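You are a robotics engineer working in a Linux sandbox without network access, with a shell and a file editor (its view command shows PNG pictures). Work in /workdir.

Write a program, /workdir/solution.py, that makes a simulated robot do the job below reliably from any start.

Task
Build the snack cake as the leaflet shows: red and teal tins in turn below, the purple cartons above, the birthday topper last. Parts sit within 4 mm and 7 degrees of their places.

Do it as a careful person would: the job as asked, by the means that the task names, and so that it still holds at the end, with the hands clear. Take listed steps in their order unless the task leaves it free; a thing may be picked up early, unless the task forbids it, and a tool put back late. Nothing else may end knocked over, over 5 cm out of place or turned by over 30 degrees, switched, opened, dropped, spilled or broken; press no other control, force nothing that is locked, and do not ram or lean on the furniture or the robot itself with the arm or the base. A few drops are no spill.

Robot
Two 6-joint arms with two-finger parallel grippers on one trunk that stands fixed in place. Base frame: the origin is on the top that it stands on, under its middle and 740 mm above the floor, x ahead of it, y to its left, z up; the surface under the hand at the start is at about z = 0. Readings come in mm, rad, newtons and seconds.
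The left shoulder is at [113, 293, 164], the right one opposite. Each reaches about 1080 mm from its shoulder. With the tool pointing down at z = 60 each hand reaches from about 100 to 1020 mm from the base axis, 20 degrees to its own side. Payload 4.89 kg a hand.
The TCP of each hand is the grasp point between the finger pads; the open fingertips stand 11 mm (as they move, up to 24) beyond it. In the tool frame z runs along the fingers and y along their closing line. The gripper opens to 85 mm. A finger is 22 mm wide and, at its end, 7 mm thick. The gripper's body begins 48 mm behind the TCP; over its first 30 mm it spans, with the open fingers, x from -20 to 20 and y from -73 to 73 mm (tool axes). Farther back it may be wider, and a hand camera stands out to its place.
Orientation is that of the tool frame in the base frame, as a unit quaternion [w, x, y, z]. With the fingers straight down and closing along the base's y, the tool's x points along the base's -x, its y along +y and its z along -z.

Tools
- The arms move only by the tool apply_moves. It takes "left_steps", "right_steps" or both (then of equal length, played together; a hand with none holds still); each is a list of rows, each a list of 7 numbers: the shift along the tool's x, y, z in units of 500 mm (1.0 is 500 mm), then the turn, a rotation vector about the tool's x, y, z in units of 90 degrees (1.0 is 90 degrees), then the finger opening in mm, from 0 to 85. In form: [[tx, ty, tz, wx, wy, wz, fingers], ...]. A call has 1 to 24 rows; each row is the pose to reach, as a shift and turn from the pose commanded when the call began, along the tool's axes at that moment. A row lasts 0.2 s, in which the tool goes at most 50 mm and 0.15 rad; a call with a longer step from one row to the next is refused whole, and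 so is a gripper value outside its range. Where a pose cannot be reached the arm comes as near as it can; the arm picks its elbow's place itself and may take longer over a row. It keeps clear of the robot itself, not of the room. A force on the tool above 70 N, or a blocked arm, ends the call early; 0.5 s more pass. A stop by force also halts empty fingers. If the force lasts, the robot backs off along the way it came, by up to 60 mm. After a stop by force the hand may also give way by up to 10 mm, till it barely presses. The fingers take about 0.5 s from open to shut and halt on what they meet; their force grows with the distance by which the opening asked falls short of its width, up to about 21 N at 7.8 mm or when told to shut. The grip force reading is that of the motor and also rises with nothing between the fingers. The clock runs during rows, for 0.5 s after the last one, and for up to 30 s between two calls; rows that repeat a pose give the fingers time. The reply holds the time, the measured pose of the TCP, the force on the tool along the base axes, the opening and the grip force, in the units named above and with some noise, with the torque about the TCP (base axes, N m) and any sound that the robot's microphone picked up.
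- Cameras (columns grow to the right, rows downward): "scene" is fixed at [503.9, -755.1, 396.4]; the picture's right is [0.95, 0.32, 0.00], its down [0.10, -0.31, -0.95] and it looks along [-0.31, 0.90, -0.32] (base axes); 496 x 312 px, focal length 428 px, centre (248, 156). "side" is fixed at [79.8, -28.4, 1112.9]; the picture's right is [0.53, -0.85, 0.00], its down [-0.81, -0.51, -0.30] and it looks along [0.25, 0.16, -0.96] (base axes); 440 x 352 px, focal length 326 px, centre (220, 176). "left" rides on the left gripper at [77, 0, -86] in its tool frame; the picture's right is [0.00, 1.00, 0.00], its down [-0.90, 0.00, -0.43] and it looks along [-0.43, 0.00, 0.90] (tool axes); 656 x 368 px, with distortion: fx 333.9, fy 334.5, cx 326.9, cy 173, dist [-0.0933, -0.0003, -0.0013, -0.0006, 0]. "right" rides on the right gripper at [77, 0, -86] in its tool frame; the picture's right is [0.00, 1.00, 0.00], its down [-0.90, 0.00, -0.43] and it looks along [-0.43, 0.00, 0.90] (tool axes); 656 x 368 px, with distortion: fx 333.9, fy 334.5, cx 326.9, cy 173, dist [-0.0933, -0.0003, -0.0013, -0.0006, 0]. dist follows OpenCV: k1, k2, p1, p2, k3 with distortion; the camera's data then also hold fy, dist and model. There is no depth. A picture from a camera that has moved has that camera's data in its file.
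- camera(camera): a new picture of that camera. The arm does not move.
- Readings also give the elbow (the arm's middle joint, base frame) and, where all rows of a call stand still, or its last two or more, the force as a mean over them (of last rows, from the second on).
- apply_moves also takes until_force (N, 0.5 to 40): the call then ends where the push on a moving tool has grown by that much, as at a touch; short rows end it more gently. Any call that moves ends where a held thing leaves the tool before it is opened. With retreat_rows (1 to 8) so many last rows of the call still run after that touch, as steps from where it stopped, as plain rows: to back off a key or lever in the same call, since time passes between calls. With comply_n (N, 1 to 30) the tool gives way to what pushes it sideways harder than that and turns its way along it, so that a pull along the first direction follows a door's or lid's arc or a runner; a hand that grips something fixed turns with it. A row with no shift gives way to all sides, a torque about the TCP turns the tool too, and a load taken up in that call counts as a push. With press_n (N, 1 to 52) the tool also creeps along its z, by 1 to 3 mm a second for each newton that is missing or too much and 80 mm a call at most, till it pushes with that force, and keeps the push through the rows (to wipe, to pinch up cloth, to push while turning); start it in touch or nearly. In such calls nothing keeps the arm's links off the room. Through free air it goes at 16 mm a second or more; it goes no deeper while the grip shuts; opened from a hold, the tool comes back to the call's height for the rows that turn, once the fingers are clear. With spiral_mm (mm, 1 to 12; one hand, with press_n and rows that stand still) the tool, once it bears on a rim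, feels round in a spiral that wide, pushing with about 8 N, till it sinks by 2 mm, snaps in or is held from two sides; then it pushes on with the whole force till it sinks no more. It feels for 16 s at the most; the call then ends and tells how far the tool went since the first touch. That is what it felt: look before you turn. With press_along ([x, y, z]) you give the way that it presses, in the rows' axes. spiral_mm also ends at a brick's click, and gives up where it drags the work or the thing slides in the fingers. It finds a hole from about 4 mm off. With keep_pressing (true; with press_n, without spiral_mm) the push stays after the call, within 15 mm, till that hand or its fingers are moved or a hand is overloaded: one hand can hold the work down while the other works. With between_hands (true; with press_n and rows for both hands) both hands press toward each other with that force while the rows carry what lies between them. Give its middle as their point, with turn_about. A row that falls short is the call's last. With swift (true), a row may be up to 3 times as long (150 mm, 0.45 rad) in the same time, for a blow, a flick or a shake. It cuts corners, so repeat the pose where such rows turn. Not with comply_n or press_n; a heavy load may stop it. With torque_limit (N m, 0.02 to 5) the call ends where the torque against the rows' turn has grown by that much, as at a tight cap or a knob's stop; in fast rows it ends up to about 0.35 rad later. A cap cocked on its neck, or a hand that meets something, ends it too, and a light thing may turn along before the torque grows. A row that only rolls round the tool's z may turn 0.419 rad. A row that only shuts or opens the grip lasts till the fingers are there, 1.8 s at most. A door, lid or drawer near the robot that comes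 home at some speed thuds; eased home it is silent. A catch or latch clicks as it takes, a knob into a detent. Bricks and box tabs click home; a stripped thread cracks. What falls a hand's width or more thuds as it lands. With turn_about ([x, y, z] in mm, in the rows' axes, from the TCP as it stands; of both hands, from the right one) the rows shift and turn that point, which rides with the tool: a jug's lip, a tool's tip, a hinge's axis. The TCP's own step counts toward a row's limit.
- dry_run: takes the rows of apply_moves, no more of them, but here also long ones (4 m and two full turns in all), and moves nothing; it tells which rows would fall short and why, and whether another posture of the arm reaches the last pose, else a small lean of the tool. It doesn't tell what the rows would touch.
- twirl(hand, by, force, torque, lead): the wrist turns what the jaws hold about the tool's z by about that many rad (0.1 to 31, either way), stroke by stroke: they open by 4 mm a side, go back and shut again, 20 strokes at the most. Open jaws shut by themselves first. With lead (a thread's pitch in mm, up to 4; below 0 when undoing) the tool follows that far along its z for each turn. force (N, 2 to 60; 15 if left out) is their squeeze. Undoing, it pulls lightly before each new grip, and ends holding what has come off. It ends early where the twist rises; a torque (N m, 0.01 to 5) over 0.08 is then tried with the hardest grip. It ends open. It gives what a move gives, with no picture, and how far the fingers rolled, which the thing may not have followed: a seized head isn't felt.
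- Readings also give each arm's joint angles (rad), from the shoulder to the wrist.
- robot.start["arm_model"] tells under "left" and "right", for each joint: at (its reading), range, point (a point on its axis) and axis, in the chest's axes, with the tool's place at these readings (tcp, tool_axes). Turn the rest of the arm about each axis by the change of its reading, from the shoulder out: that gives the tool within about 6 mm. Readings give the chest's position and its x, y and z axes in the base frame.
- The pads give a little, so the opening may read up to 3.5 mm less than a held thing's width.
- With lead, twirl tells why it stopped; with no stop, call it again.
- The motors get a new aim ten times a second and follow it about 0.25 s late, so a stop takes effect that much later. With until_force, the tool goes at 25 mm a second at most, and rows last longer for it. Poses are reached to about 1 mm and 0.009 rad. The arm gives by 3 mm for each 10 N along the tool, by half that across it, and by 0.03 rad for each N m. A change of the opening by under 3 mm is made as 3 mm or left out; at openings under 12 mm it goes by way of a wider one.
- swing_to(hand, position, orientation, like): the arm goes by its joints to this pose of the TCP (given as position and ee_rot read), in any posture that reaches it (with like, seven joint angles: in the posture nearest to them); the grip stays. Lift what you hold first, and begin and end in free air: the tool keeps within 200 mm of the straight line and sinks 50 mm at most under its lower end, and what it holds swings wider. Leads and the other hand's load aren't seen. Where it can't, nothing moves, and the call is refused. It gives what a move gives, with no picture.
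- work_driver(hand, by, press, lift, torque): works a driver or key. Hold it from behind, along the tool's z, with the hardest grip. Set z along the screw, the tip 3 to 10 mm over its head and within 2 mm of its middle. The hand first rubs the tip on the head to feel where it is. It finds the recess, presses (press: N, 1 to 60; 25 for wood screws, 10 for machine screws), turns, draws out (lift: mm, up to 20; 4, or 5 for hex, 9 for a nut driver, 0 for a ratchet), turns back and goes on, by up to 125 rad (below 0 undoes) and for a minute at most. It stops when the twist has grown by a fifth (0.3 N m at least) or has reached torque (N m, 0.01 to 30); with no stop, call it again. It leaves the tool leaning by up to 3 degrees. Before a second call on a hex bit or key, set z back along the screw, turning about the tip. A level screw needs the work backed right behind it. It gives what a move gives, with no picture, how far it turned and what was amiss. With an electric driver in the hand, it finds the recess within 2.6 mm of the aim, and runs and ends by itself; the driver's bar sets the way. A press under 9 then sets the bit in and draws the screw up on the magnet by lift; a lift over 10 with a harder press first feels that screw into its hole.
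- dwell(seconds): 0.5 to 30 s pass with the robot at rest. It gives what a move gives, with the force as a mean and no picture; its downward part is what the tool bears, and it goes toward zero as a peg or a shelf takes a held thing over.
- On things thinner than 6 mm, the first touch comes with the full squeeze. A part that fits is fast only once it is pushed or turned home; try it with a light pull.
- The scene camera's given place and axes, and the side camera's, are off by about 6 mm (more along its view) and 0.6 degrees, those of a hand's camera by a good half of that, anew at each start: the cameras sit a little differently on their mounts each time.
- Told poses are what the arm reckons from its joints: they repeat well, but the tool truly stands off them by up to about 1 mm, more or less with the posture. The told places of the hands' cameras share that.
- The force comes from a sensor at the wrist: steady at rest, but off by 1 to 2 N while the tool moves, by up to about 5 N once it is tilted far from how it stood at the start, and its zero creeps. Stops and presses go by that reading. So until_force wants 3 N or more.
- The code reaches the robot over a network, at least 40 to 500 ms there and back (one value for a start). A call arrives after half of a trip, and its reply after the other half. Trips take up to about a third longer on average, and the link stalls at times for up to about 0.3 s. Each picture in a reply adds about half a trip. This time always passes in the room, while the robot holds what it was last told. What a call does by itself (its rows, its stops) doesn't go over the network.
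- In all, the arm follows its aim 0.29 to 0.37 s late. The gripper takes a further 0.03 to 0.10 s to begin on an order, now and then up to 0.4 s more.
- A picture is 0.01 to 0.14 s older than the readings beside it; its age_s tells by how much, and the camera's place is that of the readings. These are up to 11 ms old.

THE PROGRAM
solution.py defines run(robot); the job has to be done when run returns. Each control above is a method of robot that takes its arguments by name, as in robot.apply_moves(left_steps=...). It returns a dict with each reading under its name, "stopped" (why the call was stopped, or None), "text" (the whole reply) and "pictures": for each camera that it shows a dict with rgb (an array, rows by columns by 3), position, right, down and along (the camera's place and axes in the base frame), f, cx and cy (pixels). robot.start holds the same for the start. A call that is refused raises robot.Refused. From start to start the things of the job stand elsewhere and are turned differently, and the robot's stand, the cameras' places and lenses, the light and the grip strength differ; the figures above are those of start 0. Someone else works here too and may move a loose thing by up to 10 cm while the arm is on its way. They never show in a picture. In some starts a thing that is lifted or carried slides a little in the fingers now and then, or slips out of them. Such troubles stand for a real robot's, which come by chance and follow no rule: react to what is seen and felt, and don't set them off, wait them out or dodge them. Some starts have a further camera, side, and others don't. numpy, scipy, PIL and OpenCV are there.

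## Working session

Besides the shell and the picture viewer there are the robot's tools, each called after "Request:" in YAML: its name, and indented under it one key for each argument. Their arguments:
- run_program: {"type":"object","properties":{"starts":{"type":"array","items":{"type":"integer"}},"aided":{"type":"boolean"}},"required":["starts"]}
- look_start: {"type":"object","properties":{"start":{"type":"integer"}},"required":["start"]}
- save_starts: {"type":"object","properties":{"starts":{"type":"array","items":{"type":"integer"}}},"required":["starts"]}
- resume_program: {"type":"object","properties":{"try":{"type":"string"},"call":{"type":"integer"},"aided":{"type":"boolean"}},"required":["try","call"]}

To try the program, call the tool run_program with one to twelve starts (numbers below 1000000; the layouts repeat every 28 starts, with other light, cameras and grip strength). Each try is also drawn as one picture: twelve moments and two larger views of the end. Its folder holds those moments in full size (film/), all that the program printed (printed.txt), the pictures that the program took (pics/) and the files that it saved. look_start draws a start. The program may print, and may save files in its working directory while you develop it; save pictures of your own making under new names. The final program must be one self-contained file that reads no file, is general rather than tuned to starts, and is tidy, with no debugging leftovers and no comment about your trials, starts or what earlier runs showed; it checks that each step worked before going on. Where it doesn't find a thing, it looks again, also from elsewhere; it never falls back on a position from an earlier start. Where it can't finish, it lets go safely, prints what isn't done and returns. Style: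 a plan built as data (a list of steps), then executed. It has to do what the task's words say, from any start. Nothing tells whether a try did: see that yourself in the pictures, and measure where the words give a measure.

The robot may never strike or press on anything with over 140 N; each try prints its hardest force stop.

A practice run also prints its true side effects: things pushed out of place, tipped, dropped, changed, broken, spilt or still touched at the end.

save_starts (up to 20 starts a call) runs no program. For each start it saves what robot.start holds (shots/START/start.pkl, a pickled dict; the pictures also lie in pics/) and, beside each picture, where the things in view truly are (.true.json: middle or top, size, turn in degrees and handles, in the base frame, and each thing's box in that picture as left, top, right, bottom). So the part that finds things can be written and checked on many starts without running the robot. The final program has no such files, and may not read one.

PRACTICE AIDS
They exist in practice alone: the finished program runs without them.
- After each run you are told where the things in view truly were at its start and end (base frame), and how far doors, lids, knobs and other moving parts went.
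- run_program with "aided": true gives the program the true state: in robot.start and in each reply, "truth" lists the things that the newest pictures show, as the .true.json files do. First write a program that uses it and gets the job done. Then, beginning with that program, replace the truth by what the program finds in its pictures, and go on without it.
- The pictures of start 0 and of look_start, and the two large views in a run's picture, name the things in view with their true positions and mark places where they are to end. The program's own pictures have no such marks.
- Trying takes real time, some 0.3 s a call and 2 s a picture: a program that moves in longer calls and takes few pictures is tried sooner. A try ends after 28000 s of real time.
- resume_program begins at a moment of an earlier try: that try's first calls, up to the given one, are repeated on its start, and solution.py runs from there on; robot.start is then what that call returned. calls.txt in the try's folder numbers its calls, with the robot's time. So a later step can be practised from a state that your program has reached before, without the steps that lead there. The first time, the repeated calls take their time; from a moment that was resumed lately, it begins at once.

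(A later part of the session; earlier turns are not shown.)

```bash
cd /workdir && cat src/30_body.py src/40_vision.py
```

```text
# ---------------------------------------------------------------- the robot's body

UPPER_ARM, FOREARM, WRIST_OFFSET, WRIST_LINK, HAND_LENGTH = 425.0, 392.0, 134.0, 100.0, 242.0
TOOL_DOWN = np.diag([-1.0, 1.0, -1.0])
CAMERA = pose((76.8, 0, -87.1), spin("y", -25.486) @ spin("z", 90))
WIDE_OPEN, PAD_LENGTH = 85.0, 37.5
SHOULDER, UPPER, LOWER, WRIST, HAND = range(5)
RODS = np.array([(SHOULDER, 60, 4), (SHOULDER, 87, 3), (UPPER, 52, 9), (UPPER, 84, 3),
                 (LOWER, 64, 3), (LOWER, 42, 10), (LOWER, 54, 3),
                 (WRIST, 48, 4), (WRIST, 46, 5), (WRIST, 43, 5)])
ROD_LIMBS, ROD_RADII, ROD_BEADS = RODS.T
MAST = drum(66, 40, 700, at=pose((0, 0, 90), spin("y", -15)))
MAST_FOOT = [drum(100, 0, 47), drum(84, 47, 80), box(187, 58, 78, 101, at=pose((-23.5, 0, 0))),
             drum(46, 0, 40, at=pose((0, 0, 90), spin("y", -15)))]


def fingertip(gap):
    """How far the fingertips stand beyond the TCP at this opening."""
    return min(24.0, math.sqrt(57.15 ** 2 - (gap / 2 - 4.9) ** 2) - 32.0)


def hand_beads(gap):
    """Spheres (x, y, z, radius; tool frame) that cover the hand."""
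    tip, inner = fingertip(gap), gap / 2
    knuckle, elbow = np.array([inner + 26, tip - 47]), np.array([57 + gap / 10, -62 - gap / 3.5])
    finger = [(x, inner + y, tip - z, 0) for x in (-11, -4, 4, 11)
              for y, z in ((0, 0), (7, 0), (13, 7), (0, 12), (13, 20), (0, 25), (14, 33))]
    for x in (-7, 7):
        finger += [(x, inner + 8, tip - 43, 7), (x, inner + 17, tip - 45, 7)]
        finger += [(x, *(knuckle + (elbow - knuckle) * k / 4), 8) for k in range(5)]
        finger += [(1.7 * x, (inner + 21) / 2, (tip - 125) / 2, 8)]
    body = [(0, y, z, 21) for y in (-22, 0, 22) for z in (-68, -88)]
    body += [(0, 0, -122, 42), (80, 0, -98, 22), (55, 0, -112, 12), (-43, 0, -94, 18),
             (-43, 0, -110, 18)]
    return np.array(finger + [(x, -y, z, r) for x, y, z, r in finger] + body, float)


def finger_solids(gap):
    """The fingers as they stand in the hand camera's way (tool frame)."""
    tip, solids = fingertip(gap), []
    for side in (-1, 1):
        solids += [box(24, 14, tip - 40, tip + 1, at=pose((0, side * (gap / 2 + 6.5), 0))),
                   box(40, 44, tip - 80, tip - 37, at=pose((0, side * (gap / 2 + 15), 0)))]
    return solids


def rod_distance(points, a, b):
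    """Distance of points (n, m, 3) from the segments a-b (n, 3)."""
    p, d = points - a[:, None], (b - a)[:, None]
    t = np.clip((p * d).sum(2) / (d * d).sum(2), 0, 1)
    return norm(p - t[..., None] * d, axis=2)


class Linkage:
    """Kinematics of one arm; the left one is the mirror image of the right one."""

    def __init__(self, model, chest):
        self.shoulder = np.array(model["point"][0]) + chest
        self.mirror = np.array([1.0, model["axis"][0][2], 1.0])
        self.limits = np.delete(np.array(model["range"]), 2, 0) + (0.04, -0.04)
        at = pose((*self.shoulder[:2], 0))
        self.foot = [drum(170, 0, 80, at=at), drum(146, 80, 245, at=at)]

    def facing(self, point):
        """The turn of the shoulder with which the hand hangs over a point."""
        x, y, _ = (point - self.shoulder) * self.mirror
        return math.atan2(y, x) - math.asin(min(WRIST_OFFSET / math.hypot(x, y), 1))

    def joints(self, poses):
        """Joint angles (n, 6) for tool poses; rows of nan where there are none."""
        T = np.asarray(poses).reshape(-1, 4, 4)
        R = T[:, :3, :3] * self.mirror * self.mirror[:, None]
        wrist = (T[:, :3, 3] - self.shoulder) * self.mirror - HAND_LENGTH * R[:, :, 2]
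        with np.errstate(invalid="ignore"):
            radial = np.sqrt(wrist[:, 0] ** 2 + wrist[:, 1] ** 2 - WRIST_OFFSET ** 2)
            pan = np.arctan2(wrist[:, 1], wrist[:, 0]) - np.arctan2(WRIST_OFFSET, radial)
            c, s, R = np.cos(pan)[:, None], np.sin(pan)[:, None], R @ TOOL_DOWN
            x, y, z = c * R[:, 0] + s * R[:, 1], c * R[:, 1] - s * R[:, 0], R[:, 2]
            pitch, roll = np.arctan2(x[:, 2], z[:, 2]), np.arcsin(-y[:, 2])
            out = radial - WRIST_LINK * np.cos(pitch)
            up = wrist[:, 2] + WRIST_LINK * np.sin(pitch)
            bend = np.arccos((out ** 2 + up ** 2 - UPPER_ARM ** 2 - FOREARM ** 2)
                             / (2 * UPPER_ARM * FOREARM))
            lift = np.arctan2(out, up) - np.arctan2(FOREARM * np.sin(bend),
                                                    UPPER_ARM + FOREARM * np.cos(bend))
        q = np.c_[pan, lift, bend, lift + bend - pitch, np.pi / 2 - roll,
                  -np.arctan2(y[:, 0], y[:, 1])]
        fine = ((q > self.limits[:, 0]) & (q < self.limits[:, 1])).all(1)
        q[~(fine & (bend > 0.3) & (abs(roll) < 1.15) & (radial > 50))] = np.nan
        return q

    def layout(self, q):
        """Tool poses (n, 4, 4) and the ends of the arm's rods (n, 10, 2, 3) for joint angles."""
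        pan, lift, bend, wrist1, wrist2, wrist3 = np.atleast_2d(q).T[:, :, None]
        pitch = lift + bend - wrist1
        out = np.c_[np.cos(pan), np.sin(pan), 0 * pan]
        side = np.cross(UP, out)
        R = Rotation.from_euler("z", pan) * Rotation.from_euler(
            "YXZ", np.c_[pitch, np.pi / 2 - wrist2, -wrist3])
        R = R.as_matrix() @ TOOL_DOWN
        elbow = UPPER_ARM * (np.sin(lift) * out + np.cos(lift) * UP)
        wrist = elbow + FOREARM * (np.sin(lift + bend) * out + np.cos(lift + bend) * UP)
        ahead, knee = np.cos(pitch) * out - np.sin(pitch) * UP, wrist + WRIST_OFFSET * side
        hub, along = knee + WRIST_LINK * ahead, R[:, :, 2]
        upper = [136 * side + share * elbow for share in (0, 0.14, 0.86, 1)]
        lower = [7 * side + elbow + share * (wrist - elbow) for share in (0, 0.2, 0.85, 1)]
        rods = [(38 * side, upper[0]), *zip(upper, upper[1:]), *zip(lower, lower[1:]),
                (wrist + 40 * side, knee), (knee - 10 * ahead, knee + 110 * ahead),
                (hub - 30 * along, hub + 100 * along)]
        T = np.tile(np.eye(4), (len(R), 1, 1))
        T[:, :3, :3] = R * self.mirror * self.mirror[:, None]
        T[:, :3, 3] = (hub + HAND_LENGTH * along) * self.mirror + self.shoulder
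        return T, np.array(rods).transpose(2, 0, 1, 3) * self.mirror + self.shoulder


def rod_beads(rods):
    """Centres (n, m, 3), radii and limbs of spheres that cover the rods."""
    rod = np.repeat(np.arange(len(RODS)), ROD_BEADS)
    t = np.concatenate([np.linspace(0, 1, n) for n in ROD_BEADS])[:, None]
    return rods[:, rod, 0] * (1 - t) + rods[:, rod, 1] * t, ROD_RADII[rod], ROD_LIMBS[rod]
# ---------------------------------------------------------------- pictures

PAINTS = {"table": (1.04, 1, 0.9), "dark": (1, 1, 1), "white": (1, 1, 1), "gold": (1.25, 1, 0.45),
          "pink": (1.5, 1, 1.15), "red": (1.9, 0.5, 0.5), "teal": (0.4, 1.1, 1.15),
          "purple": (1.1, 0.7, 1.7), "wood": (1.2, 1, 0.78), "yellow": (1.25, 1, 0.2),
          "paper": (0.96, 1, 1.08)}
PAINT_NAMES = list(PAINTS)
CHANNELS = np.array([[1, -1, 0], [0.5, 0.5, -1], [0.3, 0.4, 0.3]], np.float32)
CHROMA = np.array(list(PAINTS.values())) @ CHANNELS[:2].T


def span(start, rays, is_round, half):
    """Where rays enter and leave the endless prism of a solid's cross-section."""
    if is_round:
        a, b = (rays[:, :2] ** 2).sum(1), rays[:, :2] @ start[:2]
        root = np.sqrt(b * b - a * (start[:2] @ start[:2] - half[0] ** 2))
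        return (-b - root) / a, (root - b) / a
    near, far = (-half[:2] - start[:2]) / rays[:, :2], (half[:2] - start[:2]) / rays[:, :2]
    return np.minimum(near, far).max(1), np.maximum(near, far).min(1)


def cast(eye, rays, solids):
    """For each unit ray: the distance to what it meets, its paint and whether that is a top."""
    depth = np.full(len(rays), np.inf)
    paint, top = np.zeros(len(rays), int), np.zeros(len(rays), bool)
    for solid in solids:
        to, size = solid.frame[:3, 3] - eye, norm(solid.half)
        near = np.flatnonzero(rays @ to > math.sqrt(max(to @ to - size ** 2, 0)) - 1e-6)
        if not len(near):
            continue
        start, d = -to @ solid.frame[:3, :3], rays[near] @ solid.frame[:3, :3]
        with np.errstate(all="ignore"):
            enter, leave = span(start, d, solid.round, solid.half)
            ends = (solid.half[2] * np.array([[-1], [1]]) - start[2]) / d[:, 2]
            on_end, hit = ends.min(0) > enter, np.maximum(enter, ends.min(0))
            if solid.bore is not None:
                a, b = span(start, d, solid.round, solid.bore)
                hollow = (hit > a) & (hit < b)
                hit, on_end = np.where(hollow, b, hit), on_end & ~hollow
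            met = (hit < np.minimum(leave, ends.max(0))) & (hit < depth[near]) & (hit > 0)
        near, on_end = near[met], on_end[met]
        depth[near], top[near] = hit[met], on_end & (solid.frame[2, 2] > 0.9)
        paint[near] = np.where(on_end, *(PAINT_NAMES.index(p) for p in solid.paint))
    return depth, paint, top


def edge_points(solid, eye, step):
    """Points on a solid's edges and outline as seen from eye, and the edges' directions."""
    def spread(half):
        count = int(2 * half / step) + 1
        return (np.arange(count) + 0.5) / count * 2 - 1

    rows = []
    for half in (solid.half, solid.bore)[:1 if solid.bore is None else 2]:
        if solid.round:
            angle = np.pi * spread(np.pi * half[0])
            c, s, o = np.cos(angle), np.sin(angle), 0 * angle
            rows += [np.c_[c * half[0], s * half[0], o + z, -s, c, o] for z in (-half[2], half[2])]
            continue
        for axis, u, v in itertools.product(range(3), (-1, 1), (-1, 1)):
            w = spread(half[axis] - 0.5)[:, None] * (1 - 0.5 / half[axis])
            along = np.eye(3)[axis]
            rows.append(np.c_[(w * along + np.roll((0, u, v), axis)) * half, along + 0 * w])
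    x, y, _ = carried(inverse(solid.frame), eye)
    radius, off_axis = solid.half[0], math.hypot(x, y)
    for side in (-1, 1) if solid.round and off_axis > 1.05 * radius else ():
        angle = math.atan2(y, x) + side * math.acos(radius / off_axis)
        rows.append([(radius * math.cos(angle), radius * math.sin(angle), z, 0, 0, 1)
                     for z in spread(solid.half[2]) * solid.half[2]])
    rows = np.vstack(rows)
    return carried(solid.frame, rows[:, :3]), rows[:, 3:] @ solid.frame[:3, :3].T


@dataclass(eq=False)
class Camera:
    """What is learnt about a hand camera: how it sits on its mount and its colour cast."""
    mount: np.ndarray = field(default_factory=pose)
    gain: np.ndarray = field(default_factory=lambda: np.ones(3))
    table: list = field(default_factory=list)

    def balance(self, view, bare):
        """Sets the gain by the colour of the table; bare marks where a view may show it."""
        spots = np.array([(x, y, 0) for x in range(80, 440, 10) for y in range(-450, 520, 10)])
        at = view.pixels(spots)
        self.table += list(view.lookup(view.rgb, at)[view.lookup(bare, at)] + 1.0)
        if len(self.table) > 60:
            rgb = np.array(self.table)
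            self.gain = np.array(PAINTS["table"]) / np.median(rgb / rgb[:, 1:2], 0)


class View:
    """A hand camera's picture; free marks where the robot does not stand in the way."""

    def __init__(self, picture, camera, gap, beads):
        axes = np.array([picture["right"], picture["down"], picture["along"]]).T
        self.told = pose(picture["position"], Rotation.from_matrix(axes).as_matrix())
        self.tool = self.told @ inverse(CAMERA)
        self.camera, self.rgb, self.dist = camera, picture["rgb"], picture["dist"]
        self.focal = np.array([picture["f"], picture["fy"]])
        self.centre = np.array([picture["cx"], picture["cy"]]) - 0.5
        self.free = np.zeros(self.rgb.shape[:2], np.uint8)
        self.free[3:-3, 3:-3] = 1
        for solid in finger_solids(gap):
            corners = self.pixels(solid.moved(self.tool).skin(), wide=True)
            cv2.fillConvexPoly(self.free, cv2.convexHull(corners.astype(np.int32)), 0)
        for middle, bead in zip(self.pixels(beads[:, :3], wide=True), beads):
            depth = (bead[:3] - self.eye) @ self.pose[:3, 2]
            if depth > bead[3] and abs(middle).max() < 900:
                cv2.circle(self.free, middle.astype(int), int(self.focal[0] * bead[3] / depth), 0, -1)

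    @property
    def pose(self):
        return self.told @ self.camera.mount

    @property
    def eye(self):
        return self.pose[:3, 3]

    def imagined(self, tool):
        """The view that the same camera would have from another tool pose."""
        view = copy.copy(self)
        view.told = tool @ CAMERA
        return view

    def channels(self):
        """Two colour differences and the brightness of each pixel."""
        return cv2.transform(self.rgb.astype(np.float32), CHANNELS * self.camera.gain)

    def clarity(self, points):
        """From 0 to 1, how well a small thing at each point would show."""
        rays = self.eye - points
        far = norm(rays, axis=1)
        whole = np.min([self.lookup(self.free, self.pixels(points + by))
                        for by in ((25, 25, 0), (-25, -25, 0), (25, -25, 90), (-25, 25, 90))], 0)
        return whole * np.minimum(500 * rays[:, 2] / far ** 2, 1)

    def pixels(self, points, wide=False):
        """Where points show; those far outside are set off the picture unless wide."""
        p = carried(inverse(self.pose), points)
        x, y = (p[..., :2] / np.maximum(p[..., 2:], 1)).T
        k1, k2, p1, p2, _ = self.dist
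        r = np.minimum(x * x + y * y, 2.5)
        grow = 1 + k1 * r + k2 * r * r
        flat = np.stack([x * grow + 2 * p1 * x * y + p2 * (r + 2 * x * x),
                         y * grow + 2 * p2 * x * y + p1 * (r + 2 * y * y)]).T
        if not wide:
            flat[(r.T >= 2.5) | (p[..., 2] < 20)] = -9
        return np.clip(flat, -9, 9) * self.focal + self.centre

    def lookup(self, image, pixels):
        """Values of an image at the nearest pixels; outside, those of its border."""
        column = np.clip(pixels[..., 0] + 0.5, 0, image.shape[1] - 1).astype(int)
        return image[np.clip(pixels[..., 1] + 0.5, 0, image.shape[0] - 1).astype(int), column]

    def edges(self, thing, scene):
        """A thing's visible edges: points, shifts across them of a pixel, colour steps there."""
        eye, own = self.eye, thing.solids("looks")
        step = 4 * norm(own[-1].frame[:3, 3] - eye) / self.focal[0]
        points, along = map(np.vstack, zip(*(edge_points(s, eye, step) for s in own)))
        once = np.unique(points.round(2), axis=0, return_index=True)[1]
        points, along = points[once], along[once]
        rays = points - eye
        far = norm(rays, axis=1, keepdims=True)
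        across = np.cross(rays / far, along)
        keep = (self.lookup(self.free, self.pixels(points)) > 0) & (norm(across, axis=1) > 0.2)
        points, rays, far, across = points[keep], rays[keep], far[keep], across[keep]
        across *= far / self.focal[0] / norm(across, axis=1, keepdims=True)
        fan = (rays + across * np.array([0, -2.5, -0.7, 0.7, 2.5])[:, None, None]) / far
        solids = own + [s for other in scene if other is not thing for s in other.solids("looks")]
        depth, paint, top = (a.reshape(5, -1) for a in cast(eye, fan.reshape(-1, 3), solids))
        chroma = CHROMA[paint]
        tint = np.c_[chroma[3] - chroma[2], 0 * far]
        faint = norm(tint, axis=1) < 0.2
        tint[faint] = np.outer(top[3] * 0.5 - top[2] * 0.5, (0, 0, 1))[faint]
        plain = (norm(chroma[[1, 4]] - chroma[[2, 3]], axis=2) < 0.15).all(0)
        keep = (depth[0] > far[:, 0] - 1) & plain & tint.any(1)
        return points[keep], across[keep], tint[keep]

    def profiles(self, points, across, tint, reach):
        """How strongly the picture shows each edge at half-pixel offsets within reach."""
        offsets = np.arange(-reach - 3, reach + 3.1, 0.5)
        at = self.pixels(points)
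        normal = self.pixels(points + across) - at
        along = normal[:, ::-1] * (-1, 1)
        spots = (at[:, None] + normal[:, None] * offsets[:, None]).astype(np.float32)
        image = self.channels()
        values = sum(cv2.remap(image, spots + (k * along[:, None]).astype(np.float32), None,
                               cv2.INTER_LINEAR, borderMode=cv2.BORDER_REPLICATE) for k in (-1, 0, 1))
        colour = np.einsum("nkc,nc->nk", values, tint / (tint ** 2).sum(1, keepdims=True))
        slope = ndimage.gaussian_filter1d(colour, 1.6, axis=1, order=1)
        return (8 * slope / (values[..., 2].mean(1, keepdims=True) + 15))[:, 6:-6]


# ---------------------------------------------------------------- fitting shapes to pictures

ON_TABLE = np.array([6, 6, 0.4, 0, 0, 0.2])
ASTRAY = np.array([3, 3, 2, 0.05, 0.05, 0.07])
MOUNT_SLACK = np.array([3, 3, 3, 0.006, 0.006, 0.006])


def leverage(points, across, frame):
    """Pixels that edges move across themselves for a shift and turn along a frame's axes."""
    push = across / (across ** 2).sum(1, keepdims=True)
    return np.c_[push @ frame[:3, :3], np.cross(points - frame[:3, 3], push) @ frame[:3, :3]]


def peaks(profiles, reach):
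    """Offset of the best edge in each profile, and whether there is a clear one."""
    offsets = np.linspace(-reach, reach, profiles.shape[1])[1:-1]
    a, b, c = profiles[:, :-2], profiles[:, 1:-1], profiles[:, 2:]
    merit = ((b >= a) & (b >= c) & (b > 0.2)) * b * np.exp(-0.5 * (offsets / reach) ** 2)
    best = np.arange(len(merit)), merit.argmax(1)
    fine = 0.25 * (a - c)[best] / np.minimum((a - 2 * b + c)[best], -1e-6)
    return offsets[best[1]] + np.clip(fine, -0.5, 0.5), merit[best] > 0


def voted(profiles, rows, reach):
    """Among many trial moves, the one that lays the most edges on edges of the picture."""
    trials = np.random.default_rng(0).normal(size=(3000, rows.shape[1]))
    trials *= np.linspace(0, 1.3, len(trials))[:, None]
    few = slice(None, None, len(rows) // 400 + 1)
    merit = np.pad(ndimage.gaussian_filter1d(np.clip(profiles[few], 0, 0.6), 2.5), ((0, 0), (1, 1)))
    column = np.clip(2 * (trials @ rows[few].T + reach) + 1.5, 0, merit.shape[1] - 1).astype(int)
    return trials[merit[np.arange(len(merit)), column].mean(1).argmax()]


def fit(things, views, scene, slack=ON_TABLE, frame=None, reach=10, mount_slack=np.zeros(6)):
    """Moves each thing till its edges lie on those in the pictures.

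    slack: how far it may be off along and about the axes of frame (default: upright, at the
    thing). With mount_slack, the camera is set right too. Returns the share of the edge points
    that were found in place, and their number.
    """
    frames = [pose(t.pose[:3, 3]) if frame is None else frame for t in things]
    first, mount = [t.pose for t in things], views[0].camera.mount
    scale = np.r_[np.tile(slack, len(things)), mount_slack]
    move = np.zeros(len(scale))
    for search in (reach, 5, 3, 2):
        rows, profiles = [], []
        for (k, thing), view in itertools.product(enumerate(things), views):
            points, across, tint = view.edges(thing, scene)
            if len(points):
                block = np.zeros((len(points), len(scale)))
                block[:, 6 * k:6 * k + 6] = leverage(points, across, frames[k])
                block[:, -6:] = -leverage(points, across, view.pose)
                rows.append(block * scale)
                profiles.append(view.profiles(points, across, tint, search))
        if not rows:
            return 0.0, 0
        rows, profiles = np.vstack(rows), np.vstack(profiles)
        offsets, found = peaks(profiles, search)
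        step = 0 * move
        if search > 5:
            step = voted(profiles, rows, search)
        for _ in range(0 if search > 5 else 6):
            weight = found / (1 + ((offsets - rows @ step) / (0.25 * search)) ** 2)
            step = np.linalg.solve(rows.T * weight @ rows + np.eye(len(move)),
                                   rows.T @ (weight * offsets) - move)
        move += step
        moves = [nudged(pose(), delta) for delta in (move * scale).reshape(-1, 6)]
        for thing, start, at, by in zip(things, first, frames, moves):
            thing.pose = at @ by @ inverse(at) @ start
        views[0].camera.mount = mount @ moves[-1]
    return float(np.mean(found & (abs(offsets - rows @ step) < 1))), len(rows)
```

```bash
cd /workdir && cat src/45_find.py src/47_track.py src/60_grips.py src/80_plan.py
```

```text
# ---------------------------------------------------------------- finding things in pictures

TABLE_FROM, TABLE_TO = (-30, -560), (670, 1000)
HUES = {"red": (-5, 38, 0.25, 9), "wood": (34, 64, 0.13, 0.5), "gold": (58, 135, 0.15, 9),
        "teal": (-178, -125, 0.2, 9), "purple": (-95, -40, 0.2, 9), "paper": (-160, -70, 0.07, 0.3)}
SIMILAR = {"red": "pink", "gold": "yellow"}
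CREDIBLE, CONVINCING = 1.0, 1.35


def table_grid(step):
    x, y = np.meshgrid(*(np.arange(a, b, step) for a, b in zip(TABLE_FROM, TABLE_TO)))
    return np.c_[x.ravel(), y.ravel(), np.zeros(x.size)]


def painted(view, kind):
    """1 where a view shows the colour of a kind's tell, 0 where not, nan where it can't tell."""
    channels = cv2.GaussianBlur(view.channels(), (0, 0), 1)
    tint = channels[..., :2] / (channels[..., 2:] + 5) - CHROMA[0].astype(np.float32)
    hue, strength = np.degrees(np.arctan2(tint[..., 1], tint[..., 0])), norm(tint, axis=2)
    low, high, least, most = HUES[kind.tell.paint[0]]
    shown = (hue > low) & (hue < high) & (strength > least) & (strength < most)
    glare = ~shown & (view.rgb[..., :2].min(2) > 238)
    return np.where((view.free > 0) & ~glare, shown, np.float32("nan"))


def covered(view, things):
    """The pixels of a view that the things take up."""
    mask = np.zeros_like(view.free)
    for solid in (solid for thing in things for solid in thing.solids("hull")):
        outline = view.pixels(solid.skin())
        outline = outline[outline[:, 0] > -2000]
        if len(outline):
            cv2.fillConvexPoly(mask, cv2.convexHull(outline.astype(np.int32)), 1)
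    return cv2.dilate(mask, np.ones((11, 11), np.uint8)) > 0


def likeness(kind, poses, clues):
    """For each pose: how well the colour in the clues fills the tell and ends at its outline.

    clues maps views to what painted gives. Also returns the share of the tell that each shows.
    """
    tell = kind.tell
    step = tell.half.max() / 2.5
    inner = np.vstack([replace(tell, half=share * tell.half).skin(step) for share in (0.4, 0.8)])
    wider = replace(tell, half=tell.half + np.minimum(tell.half / 2, 25))
    probes = np.vstack([inner, edge_points(wider, tell.frame[:3, 3], step)[0]])
    points = probes @ poses[:, :3, :3].transpose(0, 2, 1) + poses[:, None, :3, 3]
    values = np.array([view.lookup(clue, view.pixels(points)) for view, clue in clues.items()])
    known, values = ~np.isnan(values), np.nan_to_num(values)
    inside, outside = slice(len(inner)), slice(len(inner), None)
    fill = values[..., inside].sum((0, 2)) / (known[..., inside].sum((0, 2)) + 1)
    spill = (values[..., outside].sum((0, 2)) + 1) / (known[..., outside].sum((0, 2)) + 2)
    return fill - spill, known.mean(2)


def places(kind, rest, clues):
    """The poses, resting this way, whose colours fit best, each with a clear view of it."""
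    tell, size = kind.tell.moved(rest), kind.tell.half.max()
    spots = table_grid(np.clip(size / 6, 2.5, 12)) + tell.frame[2, 3] * UP
    spots = spots[np.any([view.lookup(ndimage.maximum_filter(clue > 0, int(size / 5) + 1) * view.free,
                                      view.pixels(spots)) for view, clue in clues.items()], 0)]
    turns = [0] if tell.round and lean(tell.frame) < 1 else range(0, 180, 15)
    if not len(spots):
        return
    turned = [pose(turn=spin("z", a)) @ shifted(rest, -tell.frame[:3, 3]) for a in turns]
    poses, spots = np.tile(turned, (len(spots), 1, 1)), np.repeat(spots, len(turns), 0)
    poses[:, :3, 3] += spots
    batches = [likeness(kind, batch, clues) for batch in np.array_split(poses, len(poses) // 2000 + 1)]
    scores, shares = (np.concatenate(parts, -1) for parts in zip(*batches))
    scores[shares.max(0) < 0.65] = 0
    for _ in range(3):
        best = scores.argmax()
        if scores[best] < 0.25:
            return
        merits = shares[:, best] ** 4 / norm([view.eye for view in clues] - spots[best], axis=1)
        for k in np.argsort(-merits)[:2]:
            if merits[k] > 0.3 * merits.max():
                yield poses[best], list(clues)[k]
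        scores[norm(spots - spots[best], axis=1) < size] = 0


def find_leaflet(clues):
    """The leaflet, by the strip of table that its foot covers in every view; or None."""
    x, y = np.meshgrid(np.arange(380, 700, 4.0), np.arange(TABLE_FROM[1], TABLE_TO[1], 4.0))
    spots = np.dstack([x, y, 0 * x])
    shown = np.array([view.lookup(clue, view.pixels(spots)) for view, clue in clues.items()])
    paper = np.nansum(2 * shown - 1, 0) / (np.isfinite(shown).sum(0) + 0.2)
    offsets = np.dstack(np.meshgrid(np.arange(-64, 65, 4.0), np.arange(-260, 261, 4.0), 0.0))
    best, merit = None, 0.5
    for turn in np.arange(-10, 10.1, 1):
        depth, side, _ = np.moveaxis(offsets @ spin("z", turn), 2, 0)
        near = (abs(depth) < 18) & (abs(side) < 250)
        strip = near * np.where((depth > 0) & (abs(side) < 210), 1.0, -1.0) / near.sum()
        scores = cv2.filter2D(paper.astype(np.float32), -1, strip, borderType=cv2.BORDER_CONSTANT)
        scores[x > 620] = 0
        if scores.max() > merit:
            best = Thing(LEAFLET, pose(spots.reshape(-1, 3)[scores.argmax()], spin("z", turn)))
            merit = scores.max()
    log("find leaflet", merit, best and best.pose[:3, 3], best and heading(best.pose))
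    return best


def find(kind, views, scene, fallen):
    """A thing of this kind that the views show besides those of the scene, or None.

    With fallen it may also lie on its side.
    """
    clues = {view: painted(view, kind) for view in views}
    for view, clue in clues.items():
        clue[(clue > 0) & covered(view, scene)] = np.nan
    if kind is LEAFLET:
        return find_leaflet(clues)
    best, merit = None, CREDIBLE
    for rest in (pose(kind.foot * UP), *kind.rests * fallen):
        if lean(rest) > 1:
            turns = (0, 180) if kind.tell.half.max() > 10 else range(0, 360, 15)
        else:
            turns = range(0, kind.period or 1, 15) if kind.tell.round and not kind.faced else (0,)
        for place, view in places(kind, rest, clues) if merit < CONVINCING else ():
            pivot = pose((place @ kind.tell.frame)[:3, 3])
            for turn in turns:
                thing = Thing(kind, pivot @ pose(turn=spin("z", turn)) @ inverse(pivot) @ place)
                share, count = fit([thing], [view], scene)
                score = share * count / (count + 10) + likeness(kind, thing.pose[None], clues)[0][0]
                if share > 0.35 and score - lean(rest) / 900 > merit:
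                    best, merit = thing, score - lean(rest) / 900
    log("find", kind.name, merit, best and best.pose[:3, 3], best and lean(best.pose))
    return best


def unexplained(view, kind, scene):
    """What painted gives, without what the things of the scene may have that colour."""
    x, y = np.mgrid[-1.3:1.3:0.008, -0.7:0.7:0.008].reshape(2, -1)
    rays = np.c_[x, y, np.ones(len(x))] @ view.pose[:3, :3].T
    rays /= norm(rays, axis=1, keepdims=True)
    paint = cast(view.eye, rays, [solid for thing in scene for solid in thing.solids("looks")])[1]
    colour = kind.tell.paint[0]
    same = np.isin(paint, [PAINT_NAMES.index(name) for name in (colour, SIMILAR.get(colour, colour))])
    column, row = np.clip(view.pixels(view.eye + 100 * rays[same]), 0, np.array(view.free.shape[::-1]) - 1).T
    mask, clue = np.zeros_like(view.free), painted(view, kind)
    mask[row.astype(int), column.astype(int)] = 1
    clue[(clue > 0) & (cv2.dilate(mask, np.ones((9, 9), np.uint8)) > 0)] = np.nan
    return clue


def cores(near, clues):
    """The points about near that show the colour in most views."""
    spots = np.mgrid[-200:201:7, -200:201:7, 8:270:7].reshape(3, -1).T + near * (1, 1, 0)
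    votes = sum(view.lookup(cv2.GaussianBlur(np.nan_to_num(clue - 0.4), (0, 0), 4), view.pixels(spots))
                for view, clue in clues.items())
    for _ in range(3):
        if votes.max() > 0.6:
            yield spots[votes.argmax()]
        votes[norm(spots - spots[votes.argmax()], axis=1) < 45] = 0


def find_astray(kind, views, scene, near):
    """A thing of this kind in any pose about near, as when it leans on others; or None."""
    clues = {view: unexplained(view, kind, scene) for view in views}
    rng, middle, best, merit = np.random.default_rng(0), pose(kind.tell.frame[:3, 3]), None, CREDIBLE
    for core in cores(near, clues):
        poses = np.tile(pose(core), (1500, 1, 1))
        for spread in (8, 1.5, 1, 0.6, 0.4, 0.25):
            poses[:, :3, 3] += rng.normal(size=(1500, 3)) * min(spread, 3) * kind.tell.half.max() / 9
            turns = Rotation.from_rotvec(rng.normal(size=(1500, 3)) * spread / 4)
            poses[:, :3, :3] = turns.as_matrix() @ poses[:, :3, :3]
            order = np.argsort(-likeness(kind, poses @ inverse(middle), clues)[0])
            poses = poses[np.repeat(order[:30], 50)]
        turns = range(0, kind.period or 1, 15) if kind.tell.round else (0, 90)
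        for flip, turn in itertools.product((0, 180), turns):
            thing = Thing(kind, poses[0] @ pose(turn=spin("y", flip) @ spin("z", turn)) @ inverse(middle), True)
            for reach in (10, 6):
                centre = pose((thing.pose @ middle)[:3, 3])
                share, count = fit([thing], views, scene, 0.2 * reach * ASTRAY, centre, reach)
            score = share * count / (count + 30) + likeness(kind, thing.pose[None], clues)[0][0]
            log("   astray?", core, flip, turn, share, count, score, lean(thing.pose))
            if share > 0.35 and score - lean(thing.pose) / 3000 > merit:
                best, merit = thing, score - lean(thing.pose) / 3000
    log("find astray", kind.name, merit, best and best.pose[:3, 3], best and lean(best.pose))
    return best


def carton_face(view, carton):
    """A carton's broad face that is turned to a view: its pixels, and the area they take up."""
    side = np.sign(carried(inverse(carton.pose), view.eye)[1])
    x, z = np.meshgrid(np.arange(-16, 16.1, 0.5), np.arange(60, 1.9, -0.5))
    pixels = view.pixels(carried(carton.pose, np.dstack([-side * x, side * 9.8 + 0 * x, z])))
    corners = pixels[[0, 0, -1, -1], [0, -1, -1, 0]].astype(np.float32)
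    return pixels, cv2.contourArea(corners) * view.lookup(view.free, pixels).all()


def right_way_up(view, carton):
    """By how much better a carton's print fits a view as it is than upside down."""
    pixels, area = carton_face(view, carton)
    if area < 300:
        return 0.0
    x, z = np.meshgrid(np.arange(-14, 14.1, 0.5), np.arange(57, 4.9, -0.5))
    ink = 0.4 * (abs(z - 51.3) < 2.6) + 0.5 * (abs(z - 11.2) < 1.5) + (np.hypot(x, z - 29.3) < 13)
    for across, height in ((-4.6, 34), (4.3, 31.3), (-1.6, 24.3)):
        ink[np.hypot(x - across, z - height) < 4.3] = 0.1
    ink = cv2.GaussianBlur(ink.astype(np.float32), (0, 0), 1.5)
    face = sampled(view.rgb[..., 1].astype(np.float32), pixels)
    up, down = (cv2.matchTemplate(face, ink[::k, ::k], cv2.TM_CCOEFF_NORMED).max() for k in (1, -1))
    return float(up - down) * (max(up, down) > 0.5)


def is_gone(thing, view, scene):
    """Whether a view plainly shows that a thing is not where it was."""
    clue = painted(view, thing.kind)
    clue[covered(view, [other for other in scene if other is not thing])] = np.nan
    score, share = likeness(thing.kind, thing.pose[None], {view: clue})
    return share.max() > 0.6 and score[0] < 0.2
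# ---------------------------------------------------------------- following a part in the fingers

IN_HAND = np.array([3, 0.4, 5, 0.006, 0.1, 0.01])
SLIDES = np.array([(x, 0, z, 0, turn, 0) for x in np.arange(-7.5, 8, 1.5) for z in range(-16, 17, 2)
                   for turn in np.arange(-0.28, 0.3, 0.04)])
COARSE, FINE = 2.6, 1.1


def relief(view, blur):
    """The pattern of a picture, freed from light and shade."""
    free = view.free.astype(np.float32)
    image = cv2.transform(np.log(view.rgb + np.float32(12)), CHANNELS) * free[..., None]
    fine, coarse = (cv2.GaussianBlur(image, (0, 0), size)
                    / (cv2.GaussianBlur(free, (0, 0), size)[..., None] + 1e-3) for size in (blur, 2.5 * blur))
    return np.tanh(12 * (fine - coarse)) * free[..., None]


def sampled(image, pixels):
    """Values of an image between its pixels, for rows of places."""
    return cv2.remap(image, pixels.astype(np.float32), None, cv2.INTER_LINEAR)


def agreement(values, pattern):
    return (values * pattern).sum((1, 2)) / np.sqrt((values ** 2).sum((1, 2)) * (pattern ** 2).sum() + 1)


def in_sight(eye, points, scene):
    """Which points have no thing of the scene before or close beside them."""
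    solids = [replace(s, half=s.half + 1.5) for thing in scene for s in thing.solids("hull")]
    far = norm(points - eye, axis=1)
    return cast(eye, (points - eye) / far[:, None], solids)[0] > far


class Portrait:
    """How a part looked as it was gripped; by this its slides in the fingers are measured."""

    def __init__(self, view, thing, scene):
        tool = inverse(thing.pose) @ view.tool
        self.blind, self.doubt = is_blind(thing.kind, tool), 0.8 if is_plain(thing.kind, tool) else 0.25
        x, y = np.mgrid[-1:1:0.004, -0.5:0.6:0.004].reshape(2, -1)
        rays = np.c_[x, y, np.ones(len(x))] @ view.pose[:3, :3].T
        rays /= norm(rays, axis=1, keepdims=True)
        depth = cast(view.eye, rays, thing.solids("looks"))[0]
        points = view.eye + (rays * depth[:, None])[depth < np.inf]
        points = points[in_sight(view.eye, points, scene) & (view.lookup(view.free, view.pixels(points)) > 0)]
        points = points[::len(points) // 30000 + 1]
        self.patterns = {blur: sampled(relief(view, blur), view.pixels(points)[None])[0]
                         for blur in (COARSE, FINE)}
        vivid = np.argsort(-norm(self.patterns[FINE], axis=1))[:np.clip(len(points) // 2, 600, 3000)]
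        self.points = carried(inverse(thing.pose), points[vivid])
        self.patterns = {blur: pattern[vivid] for blur, pattern in self.patterns.items()}

    def match(self, view, grip, scene):
        """The part's pose in the tool's frame now, and from 0 to 1 how well the picture agrees."""
        seen = in_sight(view.eye, carried(view.tool @ grip, self.points), scene)
        if self.blind or seen.sum() < 150:
            return grip, float(self.blind)
        points = carried(grip, self.points[seen])
        images = {blur: relief(view, blur) for blur in self.patterns}
        patterns = {blur: pattern[seen] for blur, pattern in self.patterns.items()}

        def shown(blur, moves, few=slice(None)):
            turns = Rotation.from_rotvec(moves[:, 3:]).as_matrix().transpose(0, 2, 1)
            moved = carried(view.tool, points[few] @ turns + moves[:, None, :3])
            return sampled(images[blur], view.pixels(moved))

        def refined(move):
            probes = np.vstack([np.zeros(6), np.diag([0.2, 0.2, 0.3, 0.003, 0.003, 0.006])])
            for blur in (COARSE,) * 5 * bool(move.any()) + (FINE,) * 6:
                here, *near = shown(blur, move + probes).reshape(7, -1)
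                rows, misfit = (near - here).T * IN_HAND / probes.sum(0), patterns[blur].ravel() - here
                weight = 0.5 / (1 + (misfit / 0.3) ** 2)
                move = move + IN_HAND * np.linalg.solve(rows.T * weight @ rows + np.eye(6),
                                                        rows.T @ (weight * misfit) - move / IN_HAND)
            return move

        few = slice(None, None, len(points) // 500 + 1)
        votes = agreement(shown(COARSE, SLIDES, few), patterns[COARSE][few])
        still = np.zeros(6)
        moves = np.array([still, *map(refined, (still, *SLIDES[np.argsort(-votes)[:3]]))])
        scores = agreement(shown(FINE, moves), patterns[FINE])
        best = np.argmin((1.05 - scores) * (1 + self.doubt * np.minimum(norm(moves / IN_HAND, axis=1), 1) ** 0.5))
        return nudged(pose(), moves[best]) @ grip, float(scores[best])
# ---------------------------------------------------------------- choosing grips

TILTS = (0, 15, 23, 30, 38, 45, 53, 60, 75, 90)


@dataclass
class Grasp:
    """A way to take a thing: tool is the tool's pose in the thing's frame."""
    cost: float
    arm: Arm
    thing: Thing
    tool: np.ndarray
    width: float
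    seat: np.ndarray = None


def alike(kind):
    """The turns about its z that leave a kind looking the same."""
    return [pose(turn=spin("z", a)) for a in range(0, 360, int(kind.period) or 15)]


def is_blind(kind, tool):
    """Whether the hand's camera, at this tool pose in a slender thing's frame, sees it end on."""
    return max(norm(carried(tool, CAMERA[:3, 3])[:2]), kind.tell.half[0]) < 42


def is_plain(kind, tool):
    """Whether the hand's camera, at this tool pose in a thing's frame, sees no print on it."""
    return kind is CARTON and abs(tool[1, 1]) > 0.7


def holds(thing, tilt):
    """(cost, tool pose in the thing's frame, width) of the holds with this tilt, either way."""
    kind = thing.kind
    backs = (0, 5, 10, 15, 20)[:5 if thing.fallen and not kind.tell.round else 3]
    for (turn, width, height, aside), lean_by, back in itertools.product(kind.holds, {tilt, -tilt}, backs):
        if thing.fallen and aside:
            continue
        height = thing.fallen and kind.middle or height
        tool = pose((aside, 0, height), spin("z", turn) @ TOOL_DOWN @ spin("y", lean_by))
        tool = tool @ pose((0, 0, PAD_LENGTH / 2 - fingertip(width) - back))
        cost = (tilt + 3 * abs(lean_by - kind.tilt)) / 15 + back / 5 + abs(aside) / 2
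        yield cost + 12 * is_blind(kind, tool) + 4 * is_plain(kind, tool), tool, width


def strain(arm, tools, width, thing, pans):
    """How awkward it is to stand at each tool pose and to work the fingers there."""
    tools = np.array(tools)
    q = arm.linkage.joints(tools)
    q[(q[:, 0] < pans[0]) | (q[:, 0] > pans[1])] = np.nan
    room = arm.room(q, width + SPARE_OPENING, alone=True)
    left = room >= SNUG_ROOM
    room[left] = np.minimum(room[left], arm.room(q[left], width, ignore=thing, alone=True))
    cost = 12 / np.maximum(room, 1) + (q[:, 5] / 2.2) ** 4 + (q[:, 2] - 1.8) ** 2
    cost += np.maximum(-tools[:, 1, 3] * np.sign(arm.linkage.shoulder[1]), 0) / 150
    cost += 8 * (norm((tools[:, :3, 3] - arm.other.linkage.shoulder)[:, :2], axis=1) < 280)
    for miss in arm.misses:
        cost += 20 * (norm((tools - miss)[:, :3] * (1, 1, 1, 0.02), axis=(1, 2)) < 0.8)
    return np.where(room >= SNUG_ROOM, cost, np.inf)


def grasps(arms, thing, seat):
    """The ways for one of the arms to take a thing and to set it on seat, the best first."""
    kind, found = thing.kind, []
    turns, pans = alike(kind), {arm: arm.free_pans() for arm in arms}
    swing = np.array([[abs(wrapped(heading(seat @ b) - heading(thing.pose @ a))) for b in turns]
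                      for a in turns])
    swing = swing / 180 + 20 * kind.faced * (swing > 90)
    for tilt, later in zip(TILTS, TILTS[1:] + (180,)):
        for (cost, tool, width), arm in itertools.product(holds(thing, tilt), arms):
            taking = strain(arm, [thing.pose @ t @ tool for t in turns], width, thing, pans[arm])
            if taking.min() == np.inf:
                continue
            setting = strain(arm, [seat @ t @ tool for t in turns], width, thing, pans[arm])
            total = cost + taking[:, None] + setting + swing
            a, b = np.unravel_index(total.argmin(), total.shape)
            if total[a, b] < np.inf:
                found.append(Grasp(total[a, b], arm, thing, turns[a] @ tool, width,
                                   seat @ turns[b] @ inverse(turns[a])))
        found.sort(key=lambda grasp: grasp.cost)
        while found and found[0].cost < 3 + min(cost for cost, _, _ in holds(thing, later)):
            yield found.pop(0)
    yield from found
# ---------------------------------------------------------------- the plan

@dataclass(eq=False)
class Step:
    """Set a part on its base. Steps of one stage may come in any order.

    seat: its pose in the base's frame; depth: how far it goes in;
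    tip: by how many degrees it is tipped to find its socket, if it is too soft to feel for it;
    play: by how many degrees it can be turned in its seat;
    part: once it sits, the part in the board's frame.
    """
    stage: int
    kind: Kind
    base: Kind
    seat: np.ndarray
    depth: float
    tip: float = 0.0
    play: float = 0.0
    part: Thing = None


def make_plan():
    return [
        Step(1, PILLAR, BOARD, pose(16 * UP), depth=22),
        *(Step(2, TEAL_TIN if k % 2 else RED_TIN, BOARD, around(68, angle, 16), depth=10.5, tip=12)
          for k, angle in enumerate(TIN_ANGLES)),
        Step(3, MIDDLE_TIER, PILLAR, pose(89.7 * UP), depth=14, play=1.5),
        *(Step(4, CARTON, MIDDLE_TIER, around(50, angle, 6) @ around(0, 90), depth=10, tip=10)
          for angle in CARTON_ANGLES),
        Step(5, TOP_TIER, MIDDLE_TIER, pose(69.6 * UP), depth=13, play=1.5),
        Step(6, TOPPER, TOP_TIER, pose(20 * UP), depth=24, play=10),
    ]
```

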